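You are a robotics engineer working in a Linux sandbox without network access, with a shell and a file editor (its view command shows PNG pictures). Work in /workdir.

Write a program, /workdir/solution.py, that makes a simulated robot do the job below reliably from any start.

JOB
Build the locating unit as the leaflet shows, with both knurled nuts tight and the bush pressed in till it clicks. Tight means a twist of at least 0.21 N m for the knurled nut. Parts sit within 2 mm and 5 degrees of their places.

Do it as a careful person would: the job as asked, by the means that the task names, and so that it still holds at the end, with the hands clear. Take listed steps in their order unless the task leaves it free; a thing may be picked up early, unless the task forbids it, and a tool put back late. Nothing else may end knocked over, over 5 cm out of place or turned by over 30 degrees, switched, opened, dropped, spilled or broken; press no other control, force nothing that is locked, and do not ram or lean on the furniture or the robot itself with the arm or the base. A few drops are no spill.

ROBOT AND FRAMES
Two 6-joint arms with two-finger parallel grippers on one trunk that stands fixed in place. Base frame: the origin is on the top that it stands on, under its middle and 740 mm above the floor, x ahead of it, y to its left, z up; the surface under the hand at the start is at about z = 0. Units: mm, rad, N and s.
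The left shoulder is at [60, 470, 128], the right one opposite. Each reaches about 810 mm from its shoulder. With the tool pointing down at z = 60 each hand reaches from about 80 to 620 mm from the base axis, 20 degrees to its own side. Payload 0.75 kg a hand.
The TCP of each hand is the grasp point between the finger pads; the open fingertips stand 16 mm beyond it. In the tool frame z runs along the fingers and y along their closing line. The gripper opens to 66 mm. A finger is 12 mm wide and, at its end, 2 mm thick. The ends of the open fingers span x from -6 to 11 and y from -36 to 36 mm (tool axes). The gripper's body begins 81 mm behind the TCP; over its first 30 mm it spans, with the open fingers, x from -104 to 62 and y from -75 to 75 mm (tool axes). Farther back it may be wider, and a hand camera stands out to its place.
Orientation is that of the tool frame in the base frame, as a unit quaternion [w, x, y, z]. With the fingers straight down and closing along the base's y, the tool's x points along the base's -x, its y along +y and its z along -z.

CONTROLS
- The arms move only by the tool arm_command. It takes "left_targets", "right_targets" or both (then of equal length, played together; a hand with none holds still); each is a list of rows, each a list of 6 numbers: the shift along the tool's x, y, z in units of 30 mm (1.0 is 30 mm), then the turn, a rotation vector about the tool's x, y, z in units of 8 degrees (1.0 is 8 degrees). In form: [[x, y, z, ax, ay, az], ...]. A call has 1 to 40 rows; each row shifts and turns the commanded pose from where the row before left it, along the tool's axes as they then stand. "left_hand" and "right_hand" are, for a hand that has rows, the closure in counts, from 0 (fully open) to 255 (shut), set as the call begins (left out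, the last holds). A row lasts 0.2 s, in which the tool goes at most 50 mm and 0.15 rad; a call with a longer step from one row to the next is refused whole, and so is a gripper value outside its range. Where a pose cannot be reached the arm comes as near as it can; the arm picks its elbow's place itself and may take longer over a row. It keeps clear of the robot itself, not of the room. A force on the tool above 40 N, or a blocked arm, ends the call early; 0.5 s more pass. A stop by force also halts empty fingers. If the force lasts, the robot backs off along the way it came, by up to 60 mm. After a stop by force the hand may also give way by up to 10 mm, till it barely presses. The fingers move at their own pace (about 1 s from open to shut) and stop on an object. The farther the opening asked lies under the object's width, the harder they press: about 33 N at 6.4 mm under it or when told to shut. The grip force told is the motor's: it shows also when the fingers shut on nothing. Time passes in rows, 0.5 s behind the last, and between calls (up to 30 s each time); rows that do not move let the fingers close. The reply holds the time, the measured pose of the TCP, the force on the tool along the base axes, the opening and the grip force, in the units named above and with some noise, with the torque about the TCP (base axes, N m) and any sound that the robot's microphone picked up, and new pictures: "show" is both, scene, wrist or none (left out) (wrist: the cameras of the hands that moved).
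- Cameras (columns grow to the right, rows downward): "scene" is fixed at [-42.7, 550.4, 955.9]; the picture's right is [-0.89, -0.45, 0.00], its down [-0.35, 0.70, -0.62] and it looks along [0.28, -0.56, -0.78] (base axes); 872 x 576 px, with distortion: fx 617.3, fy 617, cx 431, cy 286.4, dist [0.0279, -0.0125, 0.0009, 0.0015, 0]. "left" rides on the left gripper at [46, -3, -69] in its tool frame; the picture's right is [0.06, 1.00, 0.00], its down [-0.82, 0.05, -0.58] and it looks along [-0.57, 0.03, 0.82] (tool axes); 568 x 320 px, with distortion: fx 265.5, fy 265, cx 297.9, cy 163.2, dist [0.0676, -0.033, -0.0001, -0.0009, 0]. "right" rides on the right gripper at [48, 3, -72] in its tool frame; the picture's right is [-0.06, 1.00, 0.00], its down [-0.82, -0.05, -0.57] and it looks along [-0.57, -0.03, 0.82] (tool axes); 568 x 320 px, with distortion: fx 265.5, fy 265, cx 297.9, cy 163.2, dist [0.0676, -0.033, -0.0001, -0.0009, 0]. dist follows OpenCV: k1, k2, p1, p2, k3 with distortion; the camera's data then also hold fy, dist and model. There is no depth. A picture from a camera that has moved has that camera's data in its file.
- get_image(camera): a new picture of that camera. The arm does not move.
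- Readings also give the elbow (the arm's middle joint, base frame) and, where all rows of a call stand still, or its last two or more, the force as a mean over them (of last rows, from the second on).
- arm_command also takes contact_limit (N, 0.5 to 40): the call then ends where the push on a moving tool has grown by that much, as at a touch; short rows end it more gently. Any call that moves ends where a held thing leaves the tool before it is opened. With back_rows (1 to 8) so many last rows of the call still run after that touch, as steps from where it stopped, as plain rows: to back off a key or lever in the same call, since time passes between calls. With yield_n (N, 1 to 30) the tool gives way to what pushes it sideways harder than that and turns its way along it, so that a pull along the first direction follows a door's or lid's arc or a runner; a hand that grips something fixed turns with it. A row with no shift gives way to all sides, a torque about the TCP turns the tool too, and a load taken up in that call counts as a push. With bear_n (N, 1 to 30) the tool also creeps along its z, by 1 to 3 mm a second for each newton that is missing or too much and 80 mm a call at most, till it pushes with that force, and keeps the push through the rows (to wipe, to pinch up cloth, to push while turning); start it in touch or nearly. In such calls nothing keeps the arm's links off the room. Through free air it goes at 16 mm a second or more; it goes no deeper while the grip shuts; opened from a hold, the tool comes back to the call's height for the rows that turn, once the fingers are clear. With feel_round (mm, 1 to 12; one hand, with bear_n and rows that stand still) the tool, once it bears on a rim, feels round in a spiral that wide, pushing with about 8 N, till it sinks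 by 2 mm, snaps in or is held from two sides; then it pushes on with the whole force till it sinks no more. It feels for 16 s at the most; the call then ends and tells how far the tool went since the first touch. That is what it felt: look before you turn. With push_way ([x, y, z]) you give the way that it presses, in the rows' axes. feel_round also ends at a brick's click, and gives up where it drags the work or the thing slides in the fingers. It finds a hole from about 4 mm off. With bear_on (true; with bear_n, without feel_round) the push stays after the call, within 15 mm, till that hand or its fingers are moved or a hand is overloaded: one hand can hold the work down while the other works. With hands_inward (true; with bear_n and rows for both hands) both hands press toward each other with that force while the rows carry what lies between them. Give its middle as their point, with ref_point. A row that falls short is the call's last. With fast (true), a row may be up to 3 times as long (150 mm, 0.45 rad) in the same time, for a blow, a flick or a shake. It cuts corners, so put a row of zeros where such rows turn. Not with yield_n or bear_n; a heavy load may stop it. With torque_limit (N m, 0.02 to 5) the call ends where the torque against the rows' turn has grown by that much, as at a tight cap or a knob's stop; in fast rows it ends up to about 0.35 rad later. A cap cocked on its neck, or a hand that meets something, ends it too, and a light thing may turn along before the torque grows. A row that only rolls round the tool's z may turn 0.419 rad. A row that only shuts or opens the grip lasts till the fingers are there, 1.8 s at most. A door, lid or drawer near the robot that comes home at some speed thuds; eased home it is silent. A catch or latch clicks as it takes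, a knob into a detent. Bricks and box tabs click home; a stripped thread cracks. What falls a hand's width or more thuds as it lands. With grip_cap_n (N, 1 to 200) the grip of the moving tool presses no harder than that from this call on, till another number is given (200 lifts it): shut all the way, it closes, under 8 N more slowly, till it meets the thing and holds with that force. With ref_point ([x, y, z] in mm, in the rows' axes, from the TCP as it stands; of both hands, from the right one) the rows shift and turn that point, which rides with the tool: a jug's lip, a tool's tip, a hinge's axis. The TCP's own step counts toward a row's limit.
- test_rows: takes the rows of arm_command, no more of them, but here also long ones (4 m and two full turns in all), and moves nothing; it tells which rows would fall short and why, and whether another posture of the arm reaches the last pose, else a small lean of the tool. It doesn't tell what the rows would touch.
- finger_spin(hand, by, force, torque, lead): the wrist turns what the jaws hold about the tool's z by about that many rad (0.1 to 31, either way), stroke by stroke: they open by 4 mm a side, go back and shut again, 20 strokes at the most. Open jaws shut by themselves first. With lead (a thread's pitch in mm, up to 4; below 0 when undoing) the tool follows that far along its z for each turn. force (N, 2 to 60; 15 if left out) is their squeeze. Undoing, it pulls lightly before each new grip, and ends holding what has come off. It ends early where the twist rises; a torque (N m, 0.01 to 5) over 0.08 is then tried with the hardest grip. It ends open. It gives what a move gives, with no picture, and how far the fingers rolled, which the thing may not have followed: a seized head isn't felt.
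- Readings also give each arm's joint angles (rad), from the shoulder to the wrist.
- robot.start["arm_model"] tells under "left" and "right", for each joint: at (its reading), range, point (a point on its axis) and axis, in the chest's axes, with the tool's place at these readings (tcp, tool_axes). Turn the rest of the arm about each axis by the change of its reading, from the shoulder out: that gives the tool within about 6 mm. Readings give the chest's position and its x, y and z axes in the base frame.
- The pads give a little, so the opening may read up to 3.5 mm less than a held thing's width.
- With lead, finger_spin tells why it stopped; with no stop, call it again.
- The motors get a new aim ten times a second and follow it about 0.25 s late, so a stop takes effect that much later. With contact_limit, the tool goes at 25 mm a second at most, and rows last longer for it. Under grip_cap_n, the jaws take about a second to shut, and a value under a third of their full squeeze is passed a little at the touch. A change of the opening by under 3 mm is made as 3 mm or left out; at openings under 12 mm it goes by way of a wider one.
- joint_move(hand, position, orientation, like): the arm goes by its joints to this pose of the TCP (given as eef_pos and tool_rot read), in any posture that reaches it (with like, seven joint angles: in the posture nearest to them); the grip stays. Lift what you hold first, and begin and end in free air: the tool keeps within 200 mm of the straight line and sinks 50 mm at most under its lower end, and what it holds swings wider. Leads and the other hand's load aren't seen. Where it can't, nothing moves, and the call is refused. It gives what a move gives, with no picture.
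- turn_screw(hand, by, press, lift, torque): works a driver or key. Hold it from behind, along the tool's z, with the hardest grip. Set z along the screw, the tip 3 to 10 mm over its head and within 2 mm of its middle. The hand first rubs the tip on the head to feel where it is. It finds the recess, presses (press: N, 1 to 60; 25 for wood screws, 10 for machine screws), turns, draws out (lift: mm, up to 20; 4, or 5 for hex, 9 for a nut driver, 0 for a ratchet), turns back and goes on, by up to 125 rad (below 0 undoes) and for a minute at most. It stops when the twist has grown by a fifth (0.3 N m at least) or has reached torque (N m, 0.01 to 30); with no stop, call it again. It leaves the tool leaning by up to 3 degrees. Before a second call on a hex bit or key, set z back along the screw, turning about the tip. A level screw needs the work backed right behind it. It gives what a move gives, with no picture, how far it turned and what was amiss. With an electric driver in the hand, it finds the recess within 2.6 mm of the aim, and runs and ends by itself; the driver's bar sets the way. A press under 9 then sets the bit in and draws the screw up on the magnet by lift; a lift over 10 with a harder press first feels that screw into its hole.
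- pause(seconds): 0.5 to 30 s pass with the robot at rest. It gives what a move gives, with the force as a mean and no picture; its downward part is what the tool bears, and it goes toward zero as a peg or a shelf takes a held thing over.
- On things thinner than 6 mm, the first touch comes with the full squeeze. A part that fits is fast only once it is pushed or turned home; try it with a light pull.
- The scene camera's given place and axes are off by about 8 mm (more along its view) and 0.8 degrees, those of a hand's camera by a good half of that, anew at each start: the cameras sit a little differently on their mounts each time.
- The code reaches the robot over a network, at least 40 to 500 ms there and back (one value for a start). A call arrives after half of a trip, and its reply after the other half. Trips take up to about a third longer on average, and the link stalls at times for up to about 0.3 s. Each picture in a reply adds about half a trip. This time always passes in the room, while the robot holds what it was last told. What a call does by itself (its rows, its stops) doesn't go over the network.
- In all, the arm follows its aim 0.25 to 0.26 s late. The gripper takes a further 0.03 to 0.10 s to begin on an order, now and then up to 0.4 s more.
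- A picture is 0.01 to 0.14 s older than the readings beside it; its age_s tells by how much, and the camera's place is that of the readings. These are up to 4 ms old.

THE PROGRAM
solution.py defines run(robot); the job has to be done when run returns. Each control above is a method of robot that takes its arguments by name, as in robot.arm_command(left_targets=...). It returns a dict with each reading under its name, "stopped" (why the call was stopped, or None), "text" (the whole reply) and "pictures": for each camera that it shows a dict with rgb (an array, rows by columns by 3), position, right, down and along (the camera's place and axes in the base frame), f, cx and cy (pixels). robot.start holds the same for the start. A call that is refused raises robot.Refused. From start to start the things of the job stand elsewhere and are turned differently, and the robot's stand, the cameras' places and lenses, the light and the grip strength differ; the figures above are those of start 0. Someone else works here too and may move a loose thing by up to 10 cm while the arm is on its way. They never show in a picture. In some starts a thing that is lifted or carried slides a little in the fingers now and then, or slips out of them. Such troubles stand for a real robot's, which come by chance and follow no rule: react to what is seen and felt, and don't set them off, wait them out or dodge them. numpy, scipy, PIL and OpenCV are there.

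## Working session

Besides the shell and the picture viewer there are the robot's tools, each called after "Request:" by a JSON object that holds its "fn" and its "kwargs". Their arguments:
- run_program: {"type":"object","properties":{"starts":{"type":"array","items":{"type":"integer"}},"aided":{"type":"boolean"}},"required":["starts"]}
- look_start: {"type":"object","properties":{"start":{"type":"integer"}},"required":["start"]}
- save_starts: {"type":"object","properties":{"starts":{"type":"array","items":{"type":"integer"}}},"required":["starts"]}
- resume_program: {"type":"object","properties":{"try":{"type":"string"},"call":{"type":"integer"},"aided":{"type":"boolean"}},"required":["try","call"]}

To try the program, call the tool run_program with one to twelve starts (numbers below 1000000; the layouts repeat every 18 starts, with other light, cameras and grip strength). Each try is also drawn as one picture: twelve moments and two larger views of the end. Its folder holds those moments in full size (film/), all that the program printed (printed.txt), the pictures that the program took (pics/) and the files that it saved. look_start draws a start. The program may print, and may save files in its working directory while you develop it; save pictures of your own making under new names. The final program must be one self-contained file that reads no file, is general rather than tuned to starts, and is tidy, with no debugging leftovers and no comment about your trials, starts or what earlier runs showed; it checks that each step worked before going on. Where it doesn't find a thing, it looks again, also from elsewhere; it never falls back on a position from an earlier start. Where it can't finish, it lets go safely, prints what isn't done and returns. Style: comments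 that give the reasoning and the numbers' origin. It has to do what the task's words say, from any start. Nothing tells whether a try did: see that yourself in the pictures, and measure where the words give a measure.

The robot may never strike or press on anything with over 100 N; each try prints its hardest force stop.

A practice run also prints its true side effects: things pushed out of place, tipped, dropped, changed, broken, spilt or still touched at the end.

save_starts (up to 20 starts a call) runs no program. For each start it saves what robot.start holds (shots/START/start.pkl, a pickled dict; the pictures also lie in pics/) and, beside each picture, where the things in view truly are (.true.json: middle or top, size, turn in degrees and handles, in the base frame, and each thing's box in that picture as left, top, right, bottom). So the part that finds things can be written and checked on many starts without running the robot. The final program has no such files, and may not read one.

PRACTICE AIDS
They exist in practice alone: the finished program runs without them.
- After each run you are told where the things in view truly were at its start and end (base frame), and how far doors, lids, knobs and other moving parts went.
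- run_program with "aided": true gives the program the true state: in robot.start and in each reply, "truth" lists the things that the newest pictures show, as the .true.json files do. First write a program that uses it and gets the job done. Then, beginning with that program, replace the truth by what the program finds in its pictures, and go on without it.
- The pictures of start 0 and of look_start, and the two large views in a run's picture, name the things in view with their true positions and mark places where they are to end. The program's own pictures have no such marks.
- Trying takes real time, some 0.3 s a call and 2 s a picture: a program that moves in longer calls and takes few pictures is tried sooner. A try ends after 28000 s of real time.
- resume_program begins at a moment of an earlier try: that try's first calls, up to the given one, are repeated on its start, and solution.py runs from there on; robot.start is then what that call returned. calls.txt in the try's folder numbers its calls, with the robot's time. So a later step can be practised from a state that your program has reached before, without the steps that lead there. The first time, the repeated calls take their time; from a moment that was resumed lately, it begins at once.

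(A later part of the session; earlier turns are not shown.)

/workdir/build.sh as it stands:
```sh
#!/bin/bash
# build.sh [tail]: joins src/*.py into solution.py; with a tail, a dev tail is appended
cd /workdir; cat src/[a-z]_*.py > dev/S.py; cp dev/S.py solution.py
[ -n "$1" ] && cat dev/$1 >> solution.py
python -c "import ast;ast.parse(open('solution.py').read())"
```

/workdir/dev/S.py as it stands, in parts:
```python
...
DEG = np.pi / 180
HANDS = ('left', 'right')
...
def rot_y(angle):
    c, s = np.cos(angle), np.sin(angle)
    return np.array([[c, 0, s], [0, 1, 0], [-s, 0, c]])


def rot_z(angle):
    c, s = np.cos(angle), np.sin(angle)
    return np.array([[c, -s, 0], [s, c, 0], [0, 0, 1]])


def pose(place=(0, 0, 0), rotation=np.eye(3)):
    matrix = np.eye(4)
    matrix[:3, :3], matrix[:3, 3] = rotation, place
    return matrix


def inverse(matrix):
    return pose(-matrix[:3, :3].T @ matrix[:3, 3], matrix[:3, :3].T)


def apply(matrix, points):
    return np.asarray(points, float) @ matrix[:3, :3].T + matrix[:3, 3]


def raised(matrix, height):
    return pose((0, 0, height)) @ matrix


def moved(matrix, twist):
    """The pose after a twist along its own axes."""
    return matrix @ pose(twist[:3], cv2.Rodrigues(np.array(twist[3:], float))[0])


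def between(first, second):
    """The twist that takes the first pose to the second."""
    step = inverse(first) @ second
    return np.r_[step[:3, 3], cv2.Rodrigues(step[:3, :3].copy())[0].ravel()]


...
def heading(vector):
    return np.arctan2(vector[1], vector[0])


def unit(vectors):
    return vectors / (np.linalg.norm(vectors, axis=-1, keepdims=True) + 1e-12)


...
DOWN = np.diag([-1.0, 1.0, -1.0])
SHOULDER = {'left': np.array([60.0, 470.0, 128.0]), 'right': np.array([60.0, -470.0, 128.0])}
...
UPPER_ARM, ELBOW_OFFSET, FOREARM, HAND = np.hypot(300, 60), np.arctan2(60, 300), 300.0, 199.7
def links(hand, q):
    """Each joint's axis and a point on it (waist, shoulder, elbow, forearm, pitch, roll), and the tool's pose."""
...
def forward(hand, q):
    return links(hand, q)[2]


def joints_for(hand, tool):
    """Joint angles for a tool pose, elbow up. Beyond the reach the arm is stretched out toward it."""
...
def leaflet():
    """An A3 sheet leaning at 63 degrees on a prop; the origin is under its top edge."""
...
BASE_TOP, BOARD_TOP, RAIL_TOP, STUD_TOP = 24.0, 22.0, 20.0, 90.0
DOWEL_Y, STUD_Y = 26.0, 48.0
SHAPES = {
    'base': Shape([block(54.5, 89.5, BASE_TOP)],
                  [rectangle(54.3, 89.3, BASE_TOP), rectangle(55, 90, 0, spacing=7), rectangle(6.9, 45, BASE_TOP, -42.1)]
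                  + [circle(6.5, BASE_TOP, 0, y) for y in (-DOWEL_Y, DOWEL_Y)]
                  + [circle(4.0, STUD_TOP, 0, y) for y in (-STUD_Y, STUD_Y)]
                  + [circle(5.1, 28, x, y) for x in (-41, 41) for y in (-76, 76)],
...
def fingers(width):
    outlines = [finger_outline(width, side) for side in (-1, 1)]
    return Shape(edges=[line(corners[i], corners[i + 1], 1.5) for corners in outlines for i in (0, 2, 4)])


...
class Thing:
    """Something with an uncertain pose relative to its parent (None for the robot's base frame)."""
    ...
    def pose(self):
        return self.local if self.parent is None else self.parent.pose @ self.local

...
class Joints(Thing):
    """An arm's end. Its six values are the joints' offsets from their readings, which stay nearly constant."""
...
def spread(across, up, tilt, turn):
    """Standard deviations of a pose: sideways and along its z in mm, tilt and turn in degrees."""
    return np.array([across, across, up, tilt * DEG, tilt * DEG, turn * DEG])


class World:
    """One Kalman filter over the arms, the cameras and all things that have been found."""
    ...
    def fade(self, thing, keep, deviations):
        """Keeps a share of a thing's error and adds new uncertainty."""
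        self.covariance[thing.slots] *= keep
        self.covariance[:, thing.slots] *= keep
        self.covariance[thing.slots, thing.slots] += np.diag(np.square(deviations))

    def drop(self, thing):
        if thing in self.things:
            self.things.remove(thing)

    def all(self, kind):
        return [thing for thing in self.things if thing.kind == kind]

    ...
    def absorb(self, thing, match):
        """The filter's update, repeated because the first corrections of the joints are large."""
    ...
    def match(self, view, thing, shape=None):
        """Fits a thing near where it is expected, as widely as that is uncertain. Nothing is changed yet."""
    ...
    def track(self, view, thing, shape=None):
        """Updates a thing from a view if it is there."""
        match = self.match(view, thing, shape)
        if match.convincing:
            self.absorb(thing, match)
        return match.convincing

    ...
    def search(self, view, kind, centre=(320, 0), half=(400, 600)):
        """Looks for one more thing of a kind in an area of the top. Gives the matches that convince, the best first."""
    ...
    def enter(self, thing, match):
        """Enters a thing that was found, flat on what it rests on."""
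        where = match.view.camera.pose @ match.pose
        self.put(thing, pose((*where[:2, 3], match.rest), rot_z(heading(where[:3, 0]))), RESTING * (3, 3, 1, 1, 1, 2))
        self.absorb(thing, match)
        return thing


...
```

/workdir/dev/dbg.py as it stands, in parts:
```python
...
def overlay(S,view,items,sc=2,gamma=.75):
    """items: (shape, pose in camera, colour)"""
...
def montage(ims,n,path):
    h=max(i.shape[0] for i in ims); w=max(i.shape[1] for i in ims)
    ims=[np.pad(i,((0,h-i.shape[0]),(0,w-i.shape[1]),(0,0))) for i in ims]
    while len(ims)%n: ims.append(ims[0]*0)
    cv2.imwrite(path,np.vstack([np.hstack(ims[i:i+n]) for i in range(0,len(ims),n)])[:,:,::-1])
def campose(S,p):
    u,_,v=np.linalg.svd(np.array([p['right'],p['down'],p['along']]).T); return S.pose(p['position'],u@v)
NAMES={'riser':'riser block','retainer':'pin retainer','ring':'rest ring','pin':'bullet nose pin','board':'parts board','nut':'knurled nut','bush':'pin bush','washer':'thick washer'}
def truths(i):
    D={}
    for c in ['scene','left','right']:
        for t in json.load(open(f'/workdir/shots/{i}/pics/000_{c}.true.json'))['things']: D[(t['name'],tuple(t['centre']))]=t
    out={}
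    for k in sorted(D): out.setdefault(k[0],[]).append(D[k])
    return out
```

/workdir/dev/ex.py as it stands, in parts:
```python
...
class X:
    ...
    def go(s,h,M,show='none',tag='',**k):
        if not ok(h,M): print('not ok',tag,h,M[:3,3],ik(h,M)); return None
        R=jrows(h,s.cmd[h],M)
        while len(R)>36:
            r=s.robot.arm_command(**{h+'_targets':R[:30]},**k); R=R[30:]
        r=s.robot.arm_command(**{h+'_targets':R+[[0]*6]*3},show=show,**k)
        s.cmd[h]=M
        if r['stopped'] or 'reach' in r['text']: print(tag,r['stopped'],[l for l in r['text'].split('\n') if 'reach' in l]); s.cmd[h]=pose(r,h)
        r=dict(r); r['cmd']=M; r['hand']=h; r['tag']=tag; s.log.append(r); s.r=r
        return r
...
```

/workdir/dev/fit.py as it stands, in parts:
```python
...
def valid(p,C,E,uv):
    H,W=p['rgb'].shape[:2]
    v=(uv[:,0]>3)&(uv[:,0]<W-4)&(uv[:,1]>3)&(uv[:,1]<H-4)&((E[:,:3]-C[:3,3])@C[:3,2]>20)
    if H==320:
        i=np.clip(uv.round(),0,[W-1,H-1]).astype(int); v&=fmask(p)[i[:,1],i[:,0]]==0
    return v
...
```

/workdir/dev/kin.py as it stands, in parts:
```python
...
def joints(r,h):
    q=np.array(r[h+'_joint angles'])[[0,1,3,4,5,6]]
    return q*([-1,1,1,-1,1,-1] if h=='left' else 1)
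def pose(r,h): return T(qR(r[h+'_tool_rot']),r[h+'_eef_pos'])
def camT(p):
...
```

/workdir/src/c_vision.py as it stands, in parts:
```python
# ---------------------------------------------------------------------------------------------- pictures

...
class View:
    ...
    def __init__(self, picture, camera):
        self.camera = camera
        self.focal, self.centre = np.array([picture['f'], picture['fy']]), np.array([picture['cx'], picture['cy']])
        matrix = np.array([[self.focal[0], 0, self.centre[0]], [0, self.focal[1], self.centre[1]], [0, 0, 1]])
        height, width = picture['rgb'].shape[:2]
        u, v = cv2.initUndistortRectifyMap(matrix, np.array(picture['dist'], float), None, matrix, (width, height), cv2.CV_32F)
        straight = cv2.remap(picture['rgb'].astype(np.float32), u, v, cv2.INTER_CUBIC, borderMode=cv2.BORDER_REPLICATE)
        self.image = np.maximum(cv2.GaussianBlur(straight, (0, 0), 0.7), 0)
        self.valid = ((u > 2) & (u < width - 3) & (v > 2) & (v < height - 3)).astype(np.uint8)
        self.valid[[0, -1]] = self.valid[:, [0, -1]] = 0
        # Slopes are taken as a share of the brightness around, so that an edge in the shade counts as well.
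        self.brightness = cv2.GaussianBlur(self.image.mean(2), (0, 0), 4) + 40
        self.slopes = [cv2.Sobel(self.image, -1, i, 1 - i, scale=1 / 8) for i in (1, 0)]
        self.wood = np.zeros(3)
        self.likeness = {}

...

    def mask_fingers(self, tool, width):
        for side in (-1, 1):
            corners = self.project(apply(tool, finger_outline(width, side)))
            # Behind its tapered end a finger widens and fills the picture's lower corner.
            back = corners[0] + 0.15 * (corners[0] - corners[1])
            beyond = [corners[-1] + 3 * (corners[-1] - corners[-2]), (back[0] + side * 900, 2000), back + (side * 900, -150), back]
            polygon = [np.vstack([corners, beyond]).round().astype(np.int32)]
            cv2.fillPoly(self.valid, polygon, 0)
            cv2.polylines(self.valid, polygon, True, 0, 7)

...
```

```bash
cd /workdir && cat > src/e_arm.py <<'E'
# ---------------------------------------------------------------------------------------------- moving an arm

class Trouble(Exception):
    """A step can't go on as planned."""


def quaternion_matrix(q):
    w, axis = q[0], np.array(q[1:], float)
    return cv2.Rodrigues(unit(axis) * 2 * np.arctan2(np.linalg.norm(axis), w))[0]


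def camera_pose(picture):
    u, _, v = np.linalg.svd(np.array([picture['right'], picture['down'], picture['along']]).T)
    return pose(picture['position'], u @ v)


def gripper_points(width):
    """Points on the gripper (tool frame) and the room that each needs. The fingertips' corners come first."""
    points = []
    # The fingers taper: their depth, their span in x, and their inner and outer faces from the opening.
    for z, low, high, inner, outer in ((15.5, -6, 9, 0, 2.5), (8, -6, 11, 0, 5.5), (0, -7, 12, 1, 9), (-9, -10, 14, 2, 13),
                                       (-18, -13, 16, 3, 18), (-30, -18, 22, 4, 30), (-45, -22, 25, 6, 40), (-62, -24, 25, 6, 42)):
        points += [(x, side * (width / 2 + y), z, 0 if z > -20 else 4)
                   for side in (-1, 1) for y in (inner, outer) for x in (low, (low + high) / 2, high)]
    points += [(x, y, -81, 10) for x in (-28, 0, 28) for y in np.linspace(-75, 75, 9)]
    points += [(x, y, -71, 10) for x in (42, 60) for y in (-18, 0, 18)]
    points += [(x, y, -94, 10) for x in (-104, -85, -65, -45) for y in (-20, 0, 20)]
    points += [(x, 0, z, 35) for x, z in ((-85, -120), (-40, -130), (30, -115), (0, -160), (0, -200))]
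    return np.array(points, float)


def ease(hand, q):
    """How far joint readings are from the nearest limit, in rad; below zero they are out of bounds.

    The ranges are those of arm_model, less a margin for friction. The elbow must stay bent, the wrist off
    its singular straight, and the robot refuses to swing an arm more than 77 degrees toward its mast.
    """
    inward = q[0] if hand == 'right' else -q[0]
    return min(75.5 * DEG - inward, inward + 1.2, 1.17 - q[1], q[1] + 1.6, q[2] - 0.5, 2.9 - q[2],
               2.0 - abs(q[3]), q[4] - 0.3, 2.12 - q[4], 2.97 - abs(q[5]))


class Arm:
    """Moves one arm to true poses and keeps its part of the filter up to date."""

    # What the joint offsets leave unexplained; it changes over some 150 mm of travel.
    SLACK = spread(0.4, 0.5, 0.12, 0.12)

    def __init__(self, robot, world, hand):
        self.robot, self.world, self.hand = robot, world, hand
        self.joints = world.put(Joints(hand), np.eye(4), np.array([2, 2, 2, 3, 3, 5]) * DEG)
        self.tool = world.put(Thing(), np.eye(4), self.SLACK, self.joints)
        mount = inverse(self._read_pose(robot.start)) @ camera_pose(robot.start['pictures'][hand])
        self.camera = world.put(Thing(), mount, spread(4.5, 4.5, 0.45, 0.45), self.tool)
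        self.joints.reading = joints_for(hand, self._read_pose(robot.start))
        self.held, self.way, self.bias = None, np.zeros(6), np.zeros(6)
        self.note(robot.start)
        self._lose_track()

    def _read_pose(self, reply):
        return pose(reply[self.hand + '_eef_pos'], quaternion_matrix(reply[self.hand + '_tool_rot']))

    def note(self, reply):
        """Takes in a reply's readings."""
        reading = joints_for(self.hand, self._read_pose(reply))
        way = np.abs(reading - self.joints.reading) @ (450, 450, 300, 150, 150, 50) / 150
        keep = np.exp(-way / 2)
        self.tool.local = moved(np.eye(4), keep * between(np.eye(4), self.tool.local))
        self.world.fade(self.tool, keep, np.sqrt(1 - keep ** 2) * self.SLACK)
        self.world.fade(self.joints, 1, np.full(6, 0.02 * DEG * np.sqrt(way)))
        self.joints.reading, self.reply, self.width = reading, reply, reply[self.hand + '_width']

    def _lose_track(self):
        """Rows add to the commanded pose, which can't be read; some calls change it by an unknown amount."""
        self.goal, self.command, self.on_track = self.joints.reading, self._read_pose(self.reply), False
        self.way, self.bias = np.zeros(6), self._friction(self.goal)[0]

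    def regain_track(self):
        """A joint move to where the arm is sets the commanded pose outright. For free air only."""
        if not self.on_track:
            place, rotation = (list(self.reply[self.hand + name]) for name in ('_eef_pos', '_tool_rot'))
            like = list(self.reply[self.hand + '_joint angles'])
            try:
                reply = self.robot.joint_move(hand=self.hand, position=place, orientation=rotation, like=like)
            except self.robot.Refused:
                return
            self._lose_track()
            self.on_track = not reply['stopped']
            self.note(reply)

    def reading_for(self, tool):
        return joints_for(self.hand, tool @ inverse(self.tool.local)) - self.joints.offsets

    def pose_at(self, reading):
        return forward(self.hand, reading + self.joints.offsets) @ self.tool.local

    @property
    def aim(self):
        """Where the tool is meant to be."""
        return self.pose_at(self.goal)

    def _friction(self, q):
        """How far each joint sags under gravity, and how far friction makes it trail; fitted to test moves."""
        _, points, tool = links(self.hand, q)
        elbow, wrist, hand = (np.hypot(*(p - SHOULDER[self.hand])[:2]) for p in (points[2], points[3], tool[:3, 3] - 100 * tool[:3, 2]))
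        moment = 9.81e-3 * (0.5 * elbow * np.sign(q[1] + ELBOW_OFFSET) + 0.5 * wrist + 0.9 * hand)
        return np.array([0, 3.2 * moment, 6, 0, 3, 0]) * 1e-3, np.array([2.5, 1.9 * moment + 4.5, 6.5, 3, 3, 3]) * 1e-3

    def follow(self, path, opening=None, look=False, **options):
        """Leads the joints through a list of readings, a row or more for each. Gives a view if asked."""
        commands = []
        for q in path:
            self.way = np.where(abs(q - self.goal) > 4e-4, np.sign(q - self.goal), self.way)
            sag, trail = self._friction(q)
            self.goal = q
            commands.append(q - sag + self.way * trail + self.bias)
        rows, last = [], joints_for(self.hand, self.command)
        for q in commands:
            for count in itertools.count(1):
                poses = [self.command] + [forward(self.hand, last + (q - last) * (i + 1) / count) for i in range(count)]
                steps = np.array([between(a, b) for a, b in zip(poses, poses[1:])])
                if np.linalg.norm(steps[:, :3], axis=1).max() < 40 and np.linalg.norm(steps[:, 3:], axis=1).max() < 0.14:
                    break
            rows += (steps / np.repeat([30, 8 * DEG], 3)).tolist()
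            self.command, last = poses[-1], q
        rows += [[0.0] * 6] * (2 if look else 1)
        if opening is not None:
            options[self.hand + '_hand'] = int(np.clip(round(255 * (1 - opening / 66.4)), 0, 255))
        for first in range(0, len(rows), 40):
            show = 'wrist' if look and first + 40 >= len(rows) else 'none'
            reply = self.robot.arm_command(**{self.hand + '_targets': rows[first:first + 40]}, show=show, **options)
            self.note(reply)
            if reply['stopped'] or 'out of reach' in reply['text']:
                self._lose_track()
                raise Trouble(f"the {self.hand} arm was stopped: {reply['stopped'] or 'out of reach'}")
        return self._view(reply) if look else None

    def _view(self, reply):
        view = self.world.view(reply['pictures'][self.hand], self.camera)
        view.unmasked = view.valid.copy()
        view.mask_fingers(inverse(self.camera.local), self.width)
        return view

    def look(self):
        return self.follow([], look=True)

    def line(self, start, end, step):
        """Readings along a straight line between two tool poses."""
        twist = between(start, end)
        count = int(max(np.linalg.norm(twist[:3]), 300 * np.linalg.norm(twist[3:])) / step) + 1
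        return [self.reading_for(moved(start, twist * (i + 1) / count)) for i in range(count)]

    def glide(self, target, step=3, **options):
        return self.follow(self.line(self.aim, target, step), **options)

    def approach(self, target, beyond=0, **options):
        """Comes down on a pose from 14 mm over it, and on by so much.

        Where a joint sticks depends on how it came, so each is brought in over a fresh stroke and always the
        same way; the error that is left then repeats itself and can be taken out.
        """
        over = self.reading_for(raised(target, 14))
        run_up = np.where(self.reading_for(target) - over < -2e-3, -1, 1) * np.array([6, 0, 0, 12, 0, 12]) * 1e-3
        path = self.line(self.aim, self.pose_at(over - run_up), 15) + [over - run_up, over - run_up / 2, over]
        return self.follow(path + self.line(raised(target, 14), raised(target, -beyond), 3.5), **options)

    def learn(self):
        """Takes out the error that the last move in free air has left."""
        self.bias = self.bias + np.clip(self.goal - self.joints.reading, -0.02, 0.02)

    def room(self, tool, width, solids, cargo=None):
        """The least free room around the gripper, and around what it holds, at a pose."""
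        points = gripper_points(width) if cargo is None else np.vstack([gripper_points(width), cargo])
        places = apply(tool, points[:, :3])
        return (np.minimum(solids.distance(places), places[:, 2] + 2) - points[:, 3]).min()

    def within_reach(self, tool):
        """The pose itself, or the same place with the tool leaning out as far as the reach needs."""
        out = tool[:2, 3] - SHOULDER[self.hand][:2]
        for lean in np.arange(0, 50, 2) * DEG:
            leant = pose(tool[:3, 3], cv2.Rodrigues(np.r_[unit(out)[::-1] * (1, -1), 0] * lean)[0] @ tool[:3, :3])
            if self.reading_for(leant)[2] > 0.55:
                break
        return leant

    def _upright_path(self, tool, height):
        """Readings from a pose straight up to a height."""
        rises = np.linspace(0, max(height - tool[2, 3], 0), int(max(height - tool[2, 3], 0) / 18) + 2)
        return [self.reading_for(self.within_reach(raised(tool, rise))) for rise in rises]

    def travel(self, target, **options):
        """Goes up, across and down to a pose, at the lowest height that keeps well clear of everything."""
        solids, cargo = self.world.solids(without=[self.held]), None
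        if self.held:
            edges = apply(self.held.local, self.held.shape.fixed_edges[::4, :3])
            cargo = np.c_[edges, np.zeros(len(edges))]
        width, routes = max(self.width, options.get('opening', 0)), []
        for height, tuck in itertools.product((0, 110, 140, 170, 200, 240, 290), (0, 0.5)):
            up, down = self._upright_path(self.aim, height), self._upright_path(target, height)[::-1]
            # Tucking the arm in on the way takes the hand past the leaflet.
            count = int((abs(down[0] - up[-1]) * (500, 500, 400, 250, 250, 240)).max() / 30) + 2
            shares = np.linspace(0, 1, count)[:, None]
            across = up[-1] + shares * (down[0] - up[-1]) + tuck * np.sin(np.pi * shares) * (0, -0.6, 0.6, 0, 0, 0)
            finer = np.vstack([across, (across[1:] + across[:-1]) / 2])
            room = min(self.room(self.pose_at(q), width, solids, cargo) for q in finer)
            routes.append((room, up + list(across[1:-1]) + down))
            if room > 18:
                break
        room, path = max(routes, key=lambda route: route[0])
        if room < 4:
            raise Trouble(f'the {self.hand} arm has no free way')
        self.bias = np.zeros(6)
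        return self.follow([q for before, q in zip([self.goal] + path, path) if abs(q - before).max() > 1e-4], **options)

    def park(self):
        """Out to the arm's own side, clear of the other arm and of the scene camera's view of the middle."""
        side = 1 if self.hand == 'left' else -1
        target = pose(SHOULDER[self.hand] + (210, side * 110, 150), rot_z(side * 0.48) @ DOWN)
        if np.linalg.norm(self.aim[:3, 3] - target[:3, 3]) > 40:
            self.travel(target)

    def viewpoints(self, target, distance, tilt, turns):
        """Tool poses that show a place over the fingertips, from so far off and at that tilt from straight above."""
        sight = unit(np.array([-0.33, 0, 0.94]))
        out = heading(np.array(target[:2]) - SHOULDER[self.hand][:2])
        solids = self.world.solids(without=[self.held])
        for turn in turns:
            for lean in np.arange(0, 40, 5) * DEG:
                rotation = rot_z(out) @ rot_y(-lean) @ rot_z(turn * DEG) @ rot_y((19 - tilt) * DEG) @ DOWN
                tool = pose(target - rotation @ (self.camera.local[:3, 3] + distance * sight), rotation)
                if ease(self.hand, self.reading_for(tool)) > 0.03 and self.room(tool, 66, solids) > 25:
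                    yield tool
                    break


E
cat > src/f_plan.py <<'E'
# ---------------------------------------------------------------------------------------------- choosing a grasp

# For each part: the width that the fingers close on, the height on the part where they touch, and how far
# their tips reach past that point.
GRIPS = {
    'dowel': (12, 55, 8), 'riser': (40, 21, 8), 'blue shim': (40, 2.5, 4), 'red shim': (40, 1.5, 4),
    'retainer': (40, 8, 5), 'washer': (26, 2, 4), 'nut': (30, 12, 7), 'bush': (28, 15.5, 3.5),
    'ring': (34, 7, 4.5), 'pin': (22.6, 46, 8),
}
PLAY = 16    # the fingers open this much wider than a part


def grasp(kind, lean):
    """The tool's pose in a part's frame. It leans about the closing line; with lean below 0 its camera is on top."""
    _, height, past = GRIPS[kind]
    # The pads' middle is 2 mm off the tool's axis, but a nut has to lie on that axis to be spun.
    return pose((0, 0, height), rot_y(-lean) @ DOWN) @ pose((0 if kind == 'nut' else -2, 0, past - 16))


class Plan:
    """Takes a part with one arm: the turn about the part's axis there and at its place, and the lean at both."""

    def __init__(self, cost, arm, lean, take_turn, place, put_turn):
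        self.cost, self.arm, self.lean, self.take_turn, self.place, self.put_turn = cost, arm, lean, take_turn, place, put_turn


def best_turn(arm, kind, where, lean, solids, rise, least_room):
    """(cost, turn) of the best way to have the hand on a part there, with a straight way up by rise; or None."""
    options = []
    for turn in np.arange(0, 2 * np.pi, SHAPES[kind].period or 10 * DEG):
        tool = where @ pose(rotation=rot_z(turn)) @ grasp(kind, lean)
        readings = [arm.reading_for(raised(tool, up)) for up in (0, rise)]
        margin = min(ease(arm.hand, q) for q in readings)
        if margin > 0 and abs(tool[2, 1]) < 0.12 and tool[2, 2] < -0.4:
            tilt = np.arccos(-tool[2, 2]) / DEG
            # Leaning with the camera low gives a flat view, which tells least about where things are.
            cost = tilt / (15 if tool[2, 0] < 0 else 30) + max(0, 0.25 - margin) * 4 + 0.1 * abs(readings[0][5]) + 0.5 * abs(readings[0][3])
            options.append((cost, turn, tool))
    best = None
    for cost, turn, tool in sorted(options, key=lambda option: option[0]):
        if best and cost > best[0]:
            break
        room = arm.room(raised(tool, 5), GRIPS[kind][0] + PLAY, solids)
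        cost += max(0, 10 - room) / 4
        if room > least_room and (not best or cost < best[0]):
            best = cost, turn
    return best


def direct_plans(world, arms, part, start, place, rise, upright):
    """Ways to carry a part from a start to a place in one grasp, the best first."""
    solids, plans = world.solids(without=[part]), []
    leans = [0] if upright else sorted(range(-65, 66, 5), key=abs)
    for lean, arm in itertools.product(np.array(leans) * DEG, arms):
        if plans and abs(lean / DEG) / 15 > min(plan.cost for plan in plans):
            break
        put = best_turn(arm, part.kind, place, lean, solids, rise, 2)
        take = put and best_turn(arm, part.kind, start, lean, solids, 45, 3)
        if take:
            plans.append(Plan(take[0] + put[0], arm, lean, take[1], place, put[1]))
    return sorted(plans, key=lambda plan: plan.cost)


def relay_plans(world, arms, part, place, rise, upright):
    """Ways to set a part down on the top where a hand can take it on to its place."""
    solids, plans = world.solids(without=[part]), []
    spots = np.array([(x, y, 5) for x in range(150, 480, 25) for y in range(-250, 251, 25)], float)
    free = solids.distance(spots) - part.shape.radius
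    spots = spots[free > 28][np.argsort((np.linalg.norm(spots - place[:3, 3], axis=1) - 2 * np.minimum(free, 60))[free > 28])]
    for spot in spots[:25]:
        there = pose((*spot[:2], 0), place[:3, :3])
        onward = direct_plans(world, arms, part, there, place, rise, upright)
        first = onward and direct_plans(world, arms, part, part.pose, there, 30, False)
        if first:
            first[0].cost += onward[0].cost
            plans.append(first[0])
            if len(plans) == 5:
                break
    return sorted(plans, key=lambda plan: plan.cost)


E
cat > src/g_job.py <<'E'
# ---------------------------------------------------------------------------------------------- the job

class Step:
    """A part's seat in the base's frame, and the height of its underside where it first meets the unit."""

    def __init__(self, kind, y, seat, entry):
        self.kind, self.entry, self.part = kind, entry, None
        self.seat = pose((0, y, seat), rot_z(np.pi / 2))


def leaflet_steps(side):
    """Of each pair, the one away from the parts board comes first, so that no part is carried over its twin."""
    return ([Step('dowel', y * DOWEL_Y, 7, BASE_TOP) for y in (side, -side)]
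            + [Step(kind, 0, seat, STUD_TOP) for kind, seat in (('riser', 24), ('blue shim', 54), ('red shim', 59), ('retainer', 62))]
            + [Step('washer', y * STUD_Y, 76, STUD_TOP) for y in (side, -side)]
            + [Step('nut', y * STUD_Y, 80, STUD_TOP) for y in (side, -side)]
            + [Step('bush', 0, 62, 76), Step('ring', 0, 79, 79), Step('pin', 0, 64, 91)])


WANTED = {'leaflet': 1, 'base': 1, 'board': 1, 'riser': 1, 'green shim': 1, 'blue shim': 1, 'red shim': 1,
          'retainer': 1, 'ring': 1, 'nut': 2, 'bush': 1, 'washer': 2, 'dowel': 2, 'pin': 1}
ON_BOARD = ('nut', 'bush', 'washer', 'dowel')


class Job:
    def __init__(self, robot):
        self.robot, self.world = robot, World()
        self.arms = [Arm(robot, self.world, hand) for hand in HANDS]
        self.scene = self.world.put(Thing(), camera_pose(robot.start['pictures']['scene']), spread(7, 12, 0.7, 0.7))
        self.steps = []

    @property
    def base(self):
        return self.world.all('base')[0]

    def use(self, arm):
        """One arm works at a time, with the other out of its way."""
        for other in self.arms:
            if other is not arm:
                other.park()
        return arm

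    # ---- finding things

    def scene_view(self):
        return self.world.view(self.robot.get_image(camera='scene')['pictures']['scene'], self.scene)

    def missing(self):
        return [kind for kind, count in WANTED.items() if len(self.world.all(kind)) < count]

    def discover(self, view, kinds, **area):
        for kind in kinds:
            while kind in self.missing():
                matches = self.world.search(view, kind, **area)
                if not matches:
                    break
                thing = self.world.enter(Thing(kind), matches[0])
                if 'shim' in kind and matches[0].rest == RAIL_TOP:
                    self.world.put(Thing('rails'), raised(thing.pose, -RAIL_TOP), np.zeros(6))

    def calibrate(self, arm):
        """Finds the arm's errors from views of the base, and its camera's mount from its fingers."""
        self.use(arm)
        centre, seen = self.base.pose[:3, 3] + (0, 0, BASE_TOP), 0
        for distance, tilt, turns in ((300, 15, (0, 40, -40)), (250, 30, (-70, -45)), (230, 5, (-140, -110)),
                                      (230, 20, (0, 20, -20)), (250, 30, (70, 45)), (230, 5, (140, 110)), (260, 15, (-20, 20))):
            for tool in itertools.islice(arm.viewpoints(centre, distance, tilt, turns), 1):
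                view = arm.travel(tool, opening=66, look=True)
                self.world.track(view.with_fingers(), arm.tool, fingers(arm.width))
                view.mask_fingers(inverse(arm.camera.local), arm.width)
                seen += self.world.track(view, self.base)
        if seen < 3:
            raise Trouble(f'the {arm.hand} camera could not make out the base')

    def survey(self, places, kinds, distance=300):
        """Looks at places from above until nothing of these kinds is missing."""
        for place in places:
            if not set(kinds) & set(self.missing()):
                return
            for arm in sorted(self.arms, key=lambda arm: np.linalg.norm(SHOULDER[arm.hand][:2] - place)):
                tool = next(arm.viewpoints(np.r_[place, 20], distance, 20, (0, 30, -30, 60, -60, 100, -100)), None)
                if tool is not None:
                    view = self.use(arm).travel(tool, opening=66, look=True)
                    for landmark in self.world.all('base') + self.world.all('board'):
                        self.world.track(view, landmark)
                    self.discover(view, kinds)
                    break

    def prepare(self):
        for arm in self.arms:
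            arm.regain_track()
            arm.follow(arm.line(arm.aim, pose((*arm.aim[:2, 3], max(arm.aim[2, 3], 300)), arm.aim[:3, :3]), 20))
            arm.park()
        self.discover(self.scene_view(), [kind for kind in WANTED if kind not in ON_BOARD + ('pin',)])
        for arm in self.arms:
            self.calibrate(arm)
        self.world.track(self.scene_view(), self.base)
        board = self.world.all('board')[0]
        self.survey([board.pose[:2, 3]], ON_BOARD, 240)
        self.survey([(x, y) for y in (-330, -110, 110, 330) for x in (180, 420)], list(WANTED))
        self.steps = leaflet_steps(1 if self.base.pose[1, 1] * (self.base.pose[1, 3] - board.pose[1, 3]) > 0 else -1)

    def refind(self, part):
        """Looks for a part that is not where it was: first around that place, then everywhere."""
        place = part.pose[:2, 3]
        self.world.drop(part)
        near = [place + shift for shift in ((0, 0), (-90, 0), (0, 90), (0, -90), (90, 0))]
        self.survey(near + [(x, y) for y in (-330, -110, 110, 330) for x in (180, 420)], [part.kind], 260)

    # ---- handling parts

    def loose(self, kind):
        return [thing for thing in self.world.all(kind) if thing.parent is None]

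    def plans(self, step):
        place = self.base.pose @ step.seat
        rise, upright, options = step.entry - step.seat[2, 3] + 19, step.kind == 'nut', []
        for part in self.loose(step.kind):
            options += [(plan, part) for plan in direct_plans(self.world, self.arms, part, part.pose, place, rise, upright)]
        if not options or min(plan.cost for plan, _ in options) > 7:
            for part in self.loose(step.kind):
                for plan in relay_plans(self.world, self.arms, part, place, rise, upright):
                    plan.cost += 3
                    options.append((plan, part))
        return sorted(options, key=lambda option: option[0].cost), place

    def take(self, plan, part):
        """Picks a part up. Tells whether it is in the hand."""
        arm, width = self.use(plan.arm), GRIPS[part.kind][0]
        hold = pose(rotation=rot_z(plan.take_turn)) @ grasp(part.kind, plan.lean)
        for height in (90, 40):
            target = arm.within_reach(raised(part.pose @ hold, height))
            view = arm.travel(target, opening=width + PLAY, look=True) if height == 90 else arm.approach(target, look=True)
            self.world.fade(part, 1, spread(1, 0, 0, 1))
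            if not self.world.track(view, part):
                self.refind(part)
                return False
        arm.learn()
        arm.approach(raised(part.pose @ hold, 25), beyond=17)
        arm.learn()
        arm.glide(part.pose @ hold)
        arm.follow([], opening=0)
        arm.follow([])
        if not -5 < arm.width - width < 2:
            arm.follow([], opening=width + PLAY)
            arm.glide(raised(arm.aim, 40), 8)
            self.refind(part)
            return False
        # The fingers have centred the part and squared it to themselves; along them it is where it was.
        local = inverse(arm.tool.pose) @ part.pose @ pose(rotation=rot_z(plan.take_turn))
        slip = between(inverse(grasp(part.kind, plan.lean)), local) * (1, 0, 1, 0, 1, 0)
        self.world.put(part, moved(inverse(grasp(part.kind, plan.lean)), slip), IN_HAND, arm.tool)
        arm.held = part
        arm.bias = np.zeros(6)
        arm.glide(raised(arm.aim, 25))
        self.check_hold(arm, arm.glide(arm.within_reach(raised(arm.aim, 20)), 8, look=True))
        return True

    def check_hold(self, arm, view):
        """Measures the part in the hand anew, as it may have slid."""
        part = arm.held
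        for slide in (0.3, 3):
            self.world.fade(part, 1, slide * np.array([1, 0.2, 1, 0.3 * DEG, 2 * DEG, 0.3 * DEG]))
            if self.world.track(view, part):
                return
        if arm.width < GRIPS[part.kind][0] - 6:
            raise Trouble(f'the {part.kind} has slipped out')

    def watch(self, arm, view):
        """Measures the held part and the unit in one view."""
        self.check_hold(arm, view)
        for thing in [self.base] + [step.part for step in self.steps if step.part][-4:]:
            self.world.track(view, thing)

    @staticmethod
    def tool_for(arm, place):
        """The tool's pose that brings the held part to a place."""
        return place @ inverse(arm.held.local)

    def set_down(self, arm, place):
        part = arm.held
        self.check_hold(arm, arm.travel(raised(self.tool_for(arm, place), 30), look=True))
        arm.approach(raised(self.tool_for(arm, place), 8))
        arm.learn()
        arm.glide(raised(self.tool_for(arm, place), -1.5), 2)
        self.let_go(arm)
        self.world.put(part, pose((*part.pose[:2, 3], 0), rot_z(heading(part.pose[:3, 0]))), spread(2, 0.3, 0.2, 3))
        arm.glide(raised(arm.aim, 40), 6)

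    def let_go(self, arm):
        arm.follow([], opening=GRIPS[arm.held.kind][0] + PLAY - 4)
        arm.held = None

    def insert(self, arm, step, turn):
        """Lines the held part up over its seat and lowers it in."""
        part = arm.held
        seat = lambda height: self.tool_for(arm, raised(self.base.pose @ step.seat, height - step.seat[2, 3]) @ pose(rotation=rot_z(turn)))
        self.watch(arm, arm.travel(arm.within_reach(seat(step.entry + 35)), look=True))
        for attempt in range(4):
            for _ in range(4):
                view = arm.approach(seat(step.entry + 4), look=True)
                arm.learn()
                self.watch(arm, view)
                miss = between(seat(step.entry + 4) @ part.local, part.pose)
                print(f'    over the seat, off by {miss[:3].round(2)} mm {(miss[3:] / DEG).round(2)} deg')
                if np.linalg.norm(miss[:2]) < 1.2:
                    break
            solids, last = self.world.solids(without=[part]), step.seat[2, 3] - 1.5
            while arm.room(seat(last), arm.width + 1, solids) < 0.8 and last < step.entry:
                last += 0.5
            if step.kind == 'nut':
                last = step.entry - 3
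            height = max(step.entry - 5, last)
            arm.approach(seat(step.entry + 4), beyond=step.entry + 4 - height)
            while True:
                lag = part.pose[2, 3] - height
                print(f'    lowered to {height:.1f}, lag {lag:.2f}, off {between(seat(height) @ part.local, part.pose)[:2].round(2)}', arm.reply[arm.hand + '_contact_force'])
                if lag > 3 and height > last:
                    self.wiggle(arm)
                    lag = part.pose[2, 3] - height
                    print(f'    wiggled, lag {lag:.2f}')
                if lag > 3 or height <= last:
                    break
                height = max(height - 8, last)
                arm.glide(seat(height))
            self.watch(arm, arm.look())
            print(f'    end: part at {between(self.base.pose @ step.seat @ pose(rotation=rot_z(turn)), part.pose).round(3)}')
            if part.pose[2, 3] < last + 4.5:
                return
            arm.glide(seat(step.entry + 10))
        raise Trouble(f'the {step.kind} does not go in')

    @staticmethod
    def wiggle(arm):
        """Circles the tool while it bears lightly, so that the part's chamfer finds the hole."""
        centre = arm.aim
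        angles = np.linspace(0, 4 * np.pi, 17)[1:]
        poses = [pose(1.8 * np.sin(a / 4) ** 0.5 * np.array([np.cos(a), np.sin(a), 0])) @ centre for a in angles[:-1]]
        arm.follow([arm.reading_for(each) for each in poses + [centre]])

    def tighten(self, arm):
        for _ in range(4):
            reply = self.robot.finger_spin(hand=arm.hand, by=25, force=15, torque=0.35, lead=1.5)
            arm.note(reply)
            print(reply['text'])
            if 'twist' in reply['text']:
                break
        arm.held = None
        arm._lose_track()

    def press(self, arm, step):
        """Presses on the bush's flange with the tips of the fingers."""
        centre = (self.base.pose @ step.seat)[:3, 3]
        tool = pose(centre + (0, 0, 17), arm.aim[:3, :3]) @ pose((-2, 0, -15.5))
        arm.approach(raised(tool, 16), opening=19.5)
        arm.learn()
        arm.approach(raised(tool, 16), beyond=10)
        for depth in (0, 5, 10, 15, 20):
            arm.glide(raised(tool, -depth), 2)
            print('    press', depth, (arm.tool.pose[:3, 3] - tool[:3, 3]).round(2), arm.reply[arm.hand + '_contact_force'], arm.reply.get('sound'))
            if 'click' in arm.reply['text']:
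                print(arm.reply['text'])
                break
        arm.glide(raised(tool, 30), 5)

    def do(self, step):
        for _ in range(8):
            options, place = self.plans(step)
            if not options:
                raise Trouble(f'no way to reach the {step.kind}')
            plan, part = options[0]
            print(f'{step.kind}: {plan.arm.hand} arm, lean {plan.lean / DEG:.0f}, cost {plan.cost:.1f}', '' if plan.place is place else 'by way of the top')
            arm = plan.arm
            if not self.take(plan, part):
                continue
            if plan.place is not place:
                self.set_down(arm, plan.place @ pose(rotation=rot_z(plan.put_turn)))
                continue
            self.insert(arm, step, plan.put_turn)
            if step.kind == 'nut':
                self.tighten(arm)
            else:
                self.let_go(arm)
            self.world.put(part, step.seat, spread(0.5, 3, 1.5, 0.5), self.base)
            step.part = part
            view = arm.glide(arm.within_reach(raised(arm.aim, 35)), 5, look=True)
            arm.regain_track()
            self.world.track(view, self.base)
            print('    seated', self.world.track(view, part), between(step.seat, part.local).round(3))
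            if step.kind == 'bush':
                self.press(arm, step)
                self.world.put(part, step.seat, spread(0.5, 3, 1.5, 0.5), self.base)
                view = arm.look()
                self.world.track(view, self.base)
                print('    seated', self.world.track(view, part), between(step.seat, part.local).round(3))
            return
        raise Trouble(f'the {step.kind} could not be fitted')


# How well a part's pose in the hand is known before a picture of it.
IN_HAND = np.array([1.5, 0.5, 1.2, 1 * DEG, 1.5 * DEG, 1 * DEG])


def run(robot):
    job = Job(robot)
    job.prepare()
    for step in job.steps:
        job.do(step)
    for arm in job.arms:
        arm.park()
E
python - <<'E'
p='/workdir/src/c_vision.py'; s=open(p).read()
s=s.replace("""    def mask_fingers(self, tool, width):
""","""    def with_fingers(self):
        self.valid = self.frame.copy()
        return self

    def mask_fingers(self, tool, width):
        self.with_fingers()
        self.likeness = {}
        self.__dict__.pop('ridges', None)
""")
s=s.replace("""        # Slopes are taken""","""        self.frame = self.valid.copy()
        # Slopes are taken""")
open(p,'w').write(s)
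p='/workdir/src/e_arm.py'; s=open(p).read()
s=s.replace("        view.unmasked = view.valid.copy()\n","")
open(p,'w').write(s)
E
./build.sh
cat > tmp/r1.py <<'E'
# replay of run 004/005 through the filter
import sys,time; sys.path.insert(0,'/workdir/dev')
import S; from dbg import *
cv2.setNumThreads(1)
i=int(sys.argv[1]); L=pickle.load(open(f'runs/{"004" if i==4 else "005"}_start{i}/log.pkl','rb'))
class R: start=pickle.load(open(f'shots/{i}/start.pkl','rb'))
J=S.Job(R); W=J.world; arms={a.hand:a for a in J.arms}
sc=[r for r in L if 'scene' in r['pictures']]
v=W.view((sc[-1] if sc else R.start)['pictures']['scene'],J.scene)
J.discover(v,[k for k in S.WANTED if k not in S.ON_BOARD+('pin',)]); print(J.missing())
ims=[]; rec=[]
for k,r in enumerate(L):
    h=r.get('hand')
    if h not in r['pictures'] or 'leaf' in r['tag'] or r['tag']=='finger': continue
    a=arms[h]; a.note(r); v=a._view(r); t=time.time()
    m=W.match(v.with_fingers(),a.tool,S.fingers(a.width)); s=f'{k} {h} {r["tag"]} fing {m.quality:.2f}'
    if m.convincing and sum(x[0]==h for x in rec)<8: W.absorb(a.tool,m)
    v.mask_fingers(S.inverse(a.camera.local),a.width)
    for th in list(W.things):
        if th.kind and th.kind!='rails':
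            m=W.match(v,th)
            if m.seen>.15: s+=f' | {th.kind} {m.seen:.1f} q{m.quality:.2f} c{m.colour:.1f} s{m.strain:.1f}'
            if m.convincing and th.kind!='leaflet': W.absorb(th,m)
    if r['tag']!='base': J.discover(v,J.missing())
    print(s,f'{time.time()-t:.1f}s'); rec.append((h,k,a.camera.pose.copy(),v.wood))
    ims.append(overlay(S,v,[(t.shape,S.inverse(a.camera.pose)@t.pose,(255,0,255),W.solids(a.camera.pose,[t])) for t in W.things if t.kind and t.kind!='rails']+[(S.fingers(a.width),S.inverse(a.camera.local),(0,255,0))],1))
for a in J.arms: print(np.degrees(a.joints.offsets),a.camera.local[:3,3])
T=truths(i)
for t in W.things:
    if t.kind: print(t.kind,t.pose[:3,3],[x['centre'] for x in T.get(NAMES.get(t.kind,t.kind),[])])
pickle.dump((rec,[(t.kind,t.pose) for t in W.things if t.kind]),open(f'tmp/rec{i}.pkl','wb'))
montage(ims[::max(1,len(ims)//12)][:12],3,'tmp/a.png')
E
export OMP_NUM_THREADS=1 OPENBLAS_NUM_THREADS=1; python tmp/r1.py 4
```

```text
['leaflet', 'red shim', 'retainer', 'nut', 'bush', 'washer', 'dowel', 'pin']
11 left base fing 0.96 | base 0.8 q0.96 c1.0 s2.4 | board 0.7 q0.92 c1.0 s1.2 | ring 0.8 q0.96 c1.0 s0.4 0.2s
12 left base fing 1.00 | base 0.6 q0.97 c1.0 s1.1 | board 0.4 q0.88 c1.0 s1.7 | ring 1.0 q0.90 c1.0 s0.5 0.1s
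13 left base fing 0.99 | base 0.8 q0.94 c1.0 s1.3 | board 0.2 q0.74 c1.0 s1.6 0.1s
14 left base fing 0.98 | base 0.9 q0.90 c1.0 s1.4 0.1s
15 left base fing 0.95 | base 0.8 q0.96 c1.0 s0.8 | riser 0.7 q0.87 c1.0 s2.7 0.1s
16 left base fing 0.98 | base 0.9 q0.95 c1.0 s1.0 | riser 0.5 q0.93 c1.0 s1.3 | green shim 0.6 q0.25 c0.6 s4.1 | blue shim 0.3 q0.39 c0.0 s4.8 | ring 0.7 q0.96 c1.0 s1.0 0.1s
17 left base fing 0.94 | base 0.7 q0.97 c1.0 s1.4 | board 0.5 q0.98 c1.0 s1.4 | riser 0.5 q0.77 c1.0 s2.4 | ring 0.4 q0.88 c1.0 s0.3 0.1s
18 left base fing 0.93 | base 0.9 q0.93 c1.0 s1.4 | board 0.3 q0.71 c1.0 s1.2 | riser 0.2 q0.81 c1.0 s1.0 | ring 1.0 q0.96 c1.0 s0.7 0.1s
19 left base fing 0.93 | base 0.8 q0.84 c1.0 s1.2 | board 1.0 q0.88 c1.0 s1.4 | ring 1.0 q0.97 c1.0 s1.0 0.1s
21 left riser block fing 0.98 | base 0.4 q0.95 c1.0 s1.9 | riser 1.0 q0.98 c0.8 s1.5 | ring 0.7 q0.95 c1.0 s1.1 0.9s
22 left riser block fing 0.97 | base 0.4 q0.79 c1.0 s1.8 | riser 0.9 q0.95 c1.0 s1.6 | ring 0.4 q0.96 c1.0 s1.6 0.9s
23 left riser block fing 0.99 | base 0.3 q0.89 c1.0 s0.9 | riser 0.8 q0.99 c1.0 s1.2 | ring 1.0 q0.97 c1.0 s1.0 0.8s
24 left riser block fing 1.00 | base 0.5 q0.88 c1.0 s0.9 | riser 0.8 q0.80 c1.0 s1.6 | ring 1.0 q0.99 c1.0 s1.0 0.9s
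26 left pin retainer fing 1.00 1.4s
27 left pin retainer fing 0.97 | retainer 0.7 q0.88 c0.8 s1.8 | washer 0.9 q0.32 c1.0 s1.4 | dowel 0.8 q0.15 c0.4 s1.4 1.5s
28 left pin retainer fing 1.00 | base 0.2 q0.71 c1.0 s0.9 | retainer 1.0 q0.70 c0.9 s2.0 | dowel 0.8 q0.55 c0.2 s5.4 0.9s
29 left pin retainer fing 0.98 | base 0.9 q0.72 c1.0 s1.0 | board 0.3 q0.65 c0.7 s0.5 | riser 0.8 q0.95 c1.0 s1.8 | ring 1.0 q0.91 c1.0 s1.4 | retainer 0.8 q0.88 c0.9 s1.9 | dowel 0.8 q0.07 c0.1 s0.3 | pin 0.8 q0.05 c0.2 s1.9 1.9s
31 left green shim fing 0.95 | green shim 1.0 q0.39 c1.0 s6.6 | blue shim 0.8 q0.26 c1.0 s1.3 | retainer 0.3 q0.89 c1.0 s1.2 | dowel 0.7 q0.07 c0.2 s4.1 0.6s
32 left green shim fing 1.00 | green shim 1.0 q0.22 c1.0 s2.6 | blue shim 0.9 q0.21 c0.4 s1.5 | retainer 0.6 q0.81 c0.8 s1.0 | dowel 0.7 q0.10 c0.0 s2.7 | pin 0.2 q0.08 c0.0 s2.0 0.7s
33 left green shim fing 0.97 | green shim 0.6 q0.25 c1.0 s5.4 | blue shim 0.5 q0.31 c1.0 s6.5 | retainer 0.7 q0.91 c0.9 s1.3 | dowel 0.5 q0.13 c0.2 s4.8 | pin 0.3 q0.13 c0.0 s2.0 0.7s
34 left green shim fing 0.95 | base 0.9 q0.67 c1.0 s1.3 | board 0.5 q0.62 c0.9 s1.1 | riser 0.2 q0.84 c1.0 s2.3 | green shim 0.7 q0.35 c1.0 s6.7 | blue shim 0.6 q0.29 c1.0 s3.1 | ring 1.0 q0.68 c1.0 s1.4 | retainer 0.7 q0.81 c0.9 s0.7 | dowel 0.8 q0.10 c0.2 s0.9 | pin 0.6 q0.13 c0.0 s1.7 | dowel 0.5 q0.20 c0.6 s4.6 | red shim 0.5 q0.83 c1.0 s0.7 1.3s
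36 left blue shim fing 0.99 | green shim 0.2 q0.08 c1.0 s2.4 | blue shim 1.0 q0.28 c1.0 s7.4 | retainer 0.5 q0.85 c0.8 s1.8 | pin 0.3 q0.27 c0.1 s1.3 0.5s
37 left blue shim fing 0.98 | blue shim 1.0 q0.36 c1.0 s3.7 | retainer 0.3 q0.86 c0.8 s1.7 | washer 0.3 q0.34 c0.9 s4.5 | pin 0.2 q0.10 c1.0 s1.9 0.5s
40 right parts board fing 0.93 | board 0.8 q0.97 c1.0 s2.2 | nut 1.0 q0.90 c0.8 s2.6 | dowel 0.7 q0.04 c0.5 s1.8 0.9s
41 right parts board fing 0.93 | base 0.4 q0.88 c1.0 s2.3 | board 0.7 q1.00 c1.0 s2.3 | washer 1.0 q0.46 c0.8 s3.1 0.7s
42 right parts board fing 0.92 | board 0.8 q0.49 c0.9 s5.2 | nut 1.0 q0.77 c1.0 s6.9 | dowel 0.7 q0.04 c0.0 s2.1 | bush 1.0 q0.49 c0.6 s1.3 0.6s
44 right bullet nose pin fing 0.91 | base 0.5 q0.95 c1.0 s5.9 | washer 0.9 q0.17 c0.9 s3.4 0.2s
45 right bullet nose pin fing 0.87 | base 0.6 q0.22 c0.9 s2.0 | blue shim 0.7 q0.25 c0.4 s6.8 | retainer 0.4 q0.84 c0.9 s3.7 | washer 1.0 q0.20 c0.9 s0.5 | pin 0.3 q0.10 c0.0 s2.1 | washer 1.0 q0.16 c0.9 s4.7 0.4s
47 right rest ring fing 0.93 | base 0.7 q0.82 c1.0 s7.0 | board 0.2 q0.71 c1.0 s1.4 | ring 1.0 q1.00 c1.0 s7.1 | dowel 0.2 q0.24 c1.0 s1.7 0.2s
48 right rest ring fing 0.93 | base 0.7 q0.82 c1.0 s7.5 | board 0.2 q0.83 c1.0 s1.0 | ring 1.0 q1.00 c1.0 s7.3 | dowel 0.2 q0.08 c0.9 s1.1 0.2s
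50 right pin bush fing 0.93 | board 0.6 q0.93 c0.8 s7.0 | bush 1.0 q0.95 c0.9 s4.2 0.2s
51 right pin bush fing 0.90 | base 0.4 q0.69 c1.0 s3.0 | board 0.6 q0.63 c0.9 s3.8 | green shim 0.2 q0.33 c0.2 s0.3 | blue shim 0.4 q0.30 c0.0 s0.4 | retainer 0.8 q0.61 c0.8 s2.2 | washer 1.0 q0.23 c1.0 s0.2 | dowel 0.7 q0.06 c0.8 s1.3 | pin 0.8 q0.19 c0.3 s1.1 | washer 1.0 q0.27 c0.5 s0.5 | bush 1.0 q0.65 c0.9 s8.1 0.3s
53 right knurled nut fing 0.90 | board 0.4 q0.89 c0.9 s2.8 | nut 1.0 q0.83 c0.9 s3.0 | dowel 0.7 q0.13 c0.8 s0.5 | bush 0.7 q0.80 c1.0 s3.0 0.2s
54 right knurled nut fing 0.91 | base 0.8 q0.60 c1.0 s4.3 | board 0.4 q0.83 c0.7 s5.7 | green shim 0.8 q0.37 c0.2 s2.8 | blue shim 0.5 q0.41 c0.2 s2.5 | retainer 0.6 q0.67 c0.9 s2.2 | washer 1.0 q0.48 c0.9 s0.5 | dowel 0.8 q0.25 c0.2 s1.9 | pin 0.7 q0.10 c0.3 s1.4 | nut 1.0 q0.00 c0.1 s0.0 | dowel 0.7 q0.13 c0.1 s2.9 | washer 1.0 q0.36 c0.9 s4.6 0.3s
56 right thick washer fing 0.92 | board 0.6 q0.65 c0.8 s7.2 | bush 0.3 q0.90 c1.0 s7.8 0.2s
57 right thick washer fing 0.90 | base 0.3 q0.38 c0.6 s2.5 | board 0.6 q0.70 c0.8 s5.0 | blue shim 0.4 q0.30 c0.0 s2.2 | retainer 0.7 q0.59 c0.8 s0.8 | washer 1.0 q0.44 c0.9 s0.3 | dowel 0.8 q0.08 c0.9 s0.2 | pin 0.8 q0.16 c0.3 s1.6 | washer 1.0 q0.18 c0.5 s0.7 | bush 0.9 q0.76 c0.8 s4.6 0.2s
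59 right dowel fing 0.91 | board 0.5 q0.98 c0.9 s0.7 | nut 0.4 q0.00 c0.0 s0.0 | dowel 0.6 q0.01 c0.4 s0.8 0.2s
60 right dowel fing 0.90 | base 0.2 q0.88 c1.0 s5.8 | board 0.3 q0.90 c0.7 s1.5 | blue shim 0.4 q0.18 c0.0 s0.8 | ring 1.0 q0.96 c1.0 s7.4 | retainer 0.7 q0.82 c0.9 s3.1 | washer 1.0 q0.21 c0.9 s0.3 | dowel 0.8 q0.12 c0.2 s0.2 | pin 0.8 q0.17 c0.1 s2.0 | nut 0.3 q0.02 c0.0 s2.2 | dowel 0.7 q0.01 c0.0 s1.1 | washer 1.0 q0.19 c1.0 s1.8 0.4s
[ 1.05 -0.1  -0.27 -4.31 -2.04  8.61] [ 50.56  -1.36 -70.92]
[-1.82 -2.11  0.64  1.53  1.91  3.62] [ 49.05   9.47 -70.39]
base [243.67  45.92  -0.34] []
board [ 223.33 -249.21   -0.57] [[224.0, -246.0, 19.0]]
riser [129.83 178.22  -0.01] [[125.0, 180.0, 15.0]]
green shim [347.2  436.64   0.  ] [[330.0, 439.0, 22.0]]
blue shim [422.69 434.97   0.02] [[405.0, 439.0, 23.0]]
ring [130.45  22.65  -0.09] [[128.0, 25.0, 6.0]]
retainer [362.85 260.47   0.16] [[357.0, 266.0, 7.0]]
washer [481.27 219.2    0.02] [[205.0, -350.0, 36.0], [279.0, -339.0, 36.0]]
dowel [347.57 278.04   0.01] [[250.0, -156.0, 38.0], [259.0, -215.0, 38.0]]
pin [363.99 261.39  -0.02] [[310.0, -58.0, 37.0]]
nut [ 174.13 -160.14   22.36] [[174.0, -158.0, 32.0], [184.0, -222.0, 32.0]]
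nut [  -1.11 -390.92   -0.01] [[174.0, -158.0, 32.0], [184.0, -222.0, 32.0]]
dowel [ 170.05 -128.82   -0.01] [[250.0, -156.0, 38.0], [259.0, -215.0, 38.0]]
red shim [262.23 434.4   20.12] [[255.0, 439.0, 22.0]]
washer [510.98  46.21   0.02] [[205.0, -350.0, 36.0], [279.0, -339.0, 36.0]]
bush [ 192.69 -288.     21.61] [[195.0, -286.0, 31.0]]
```

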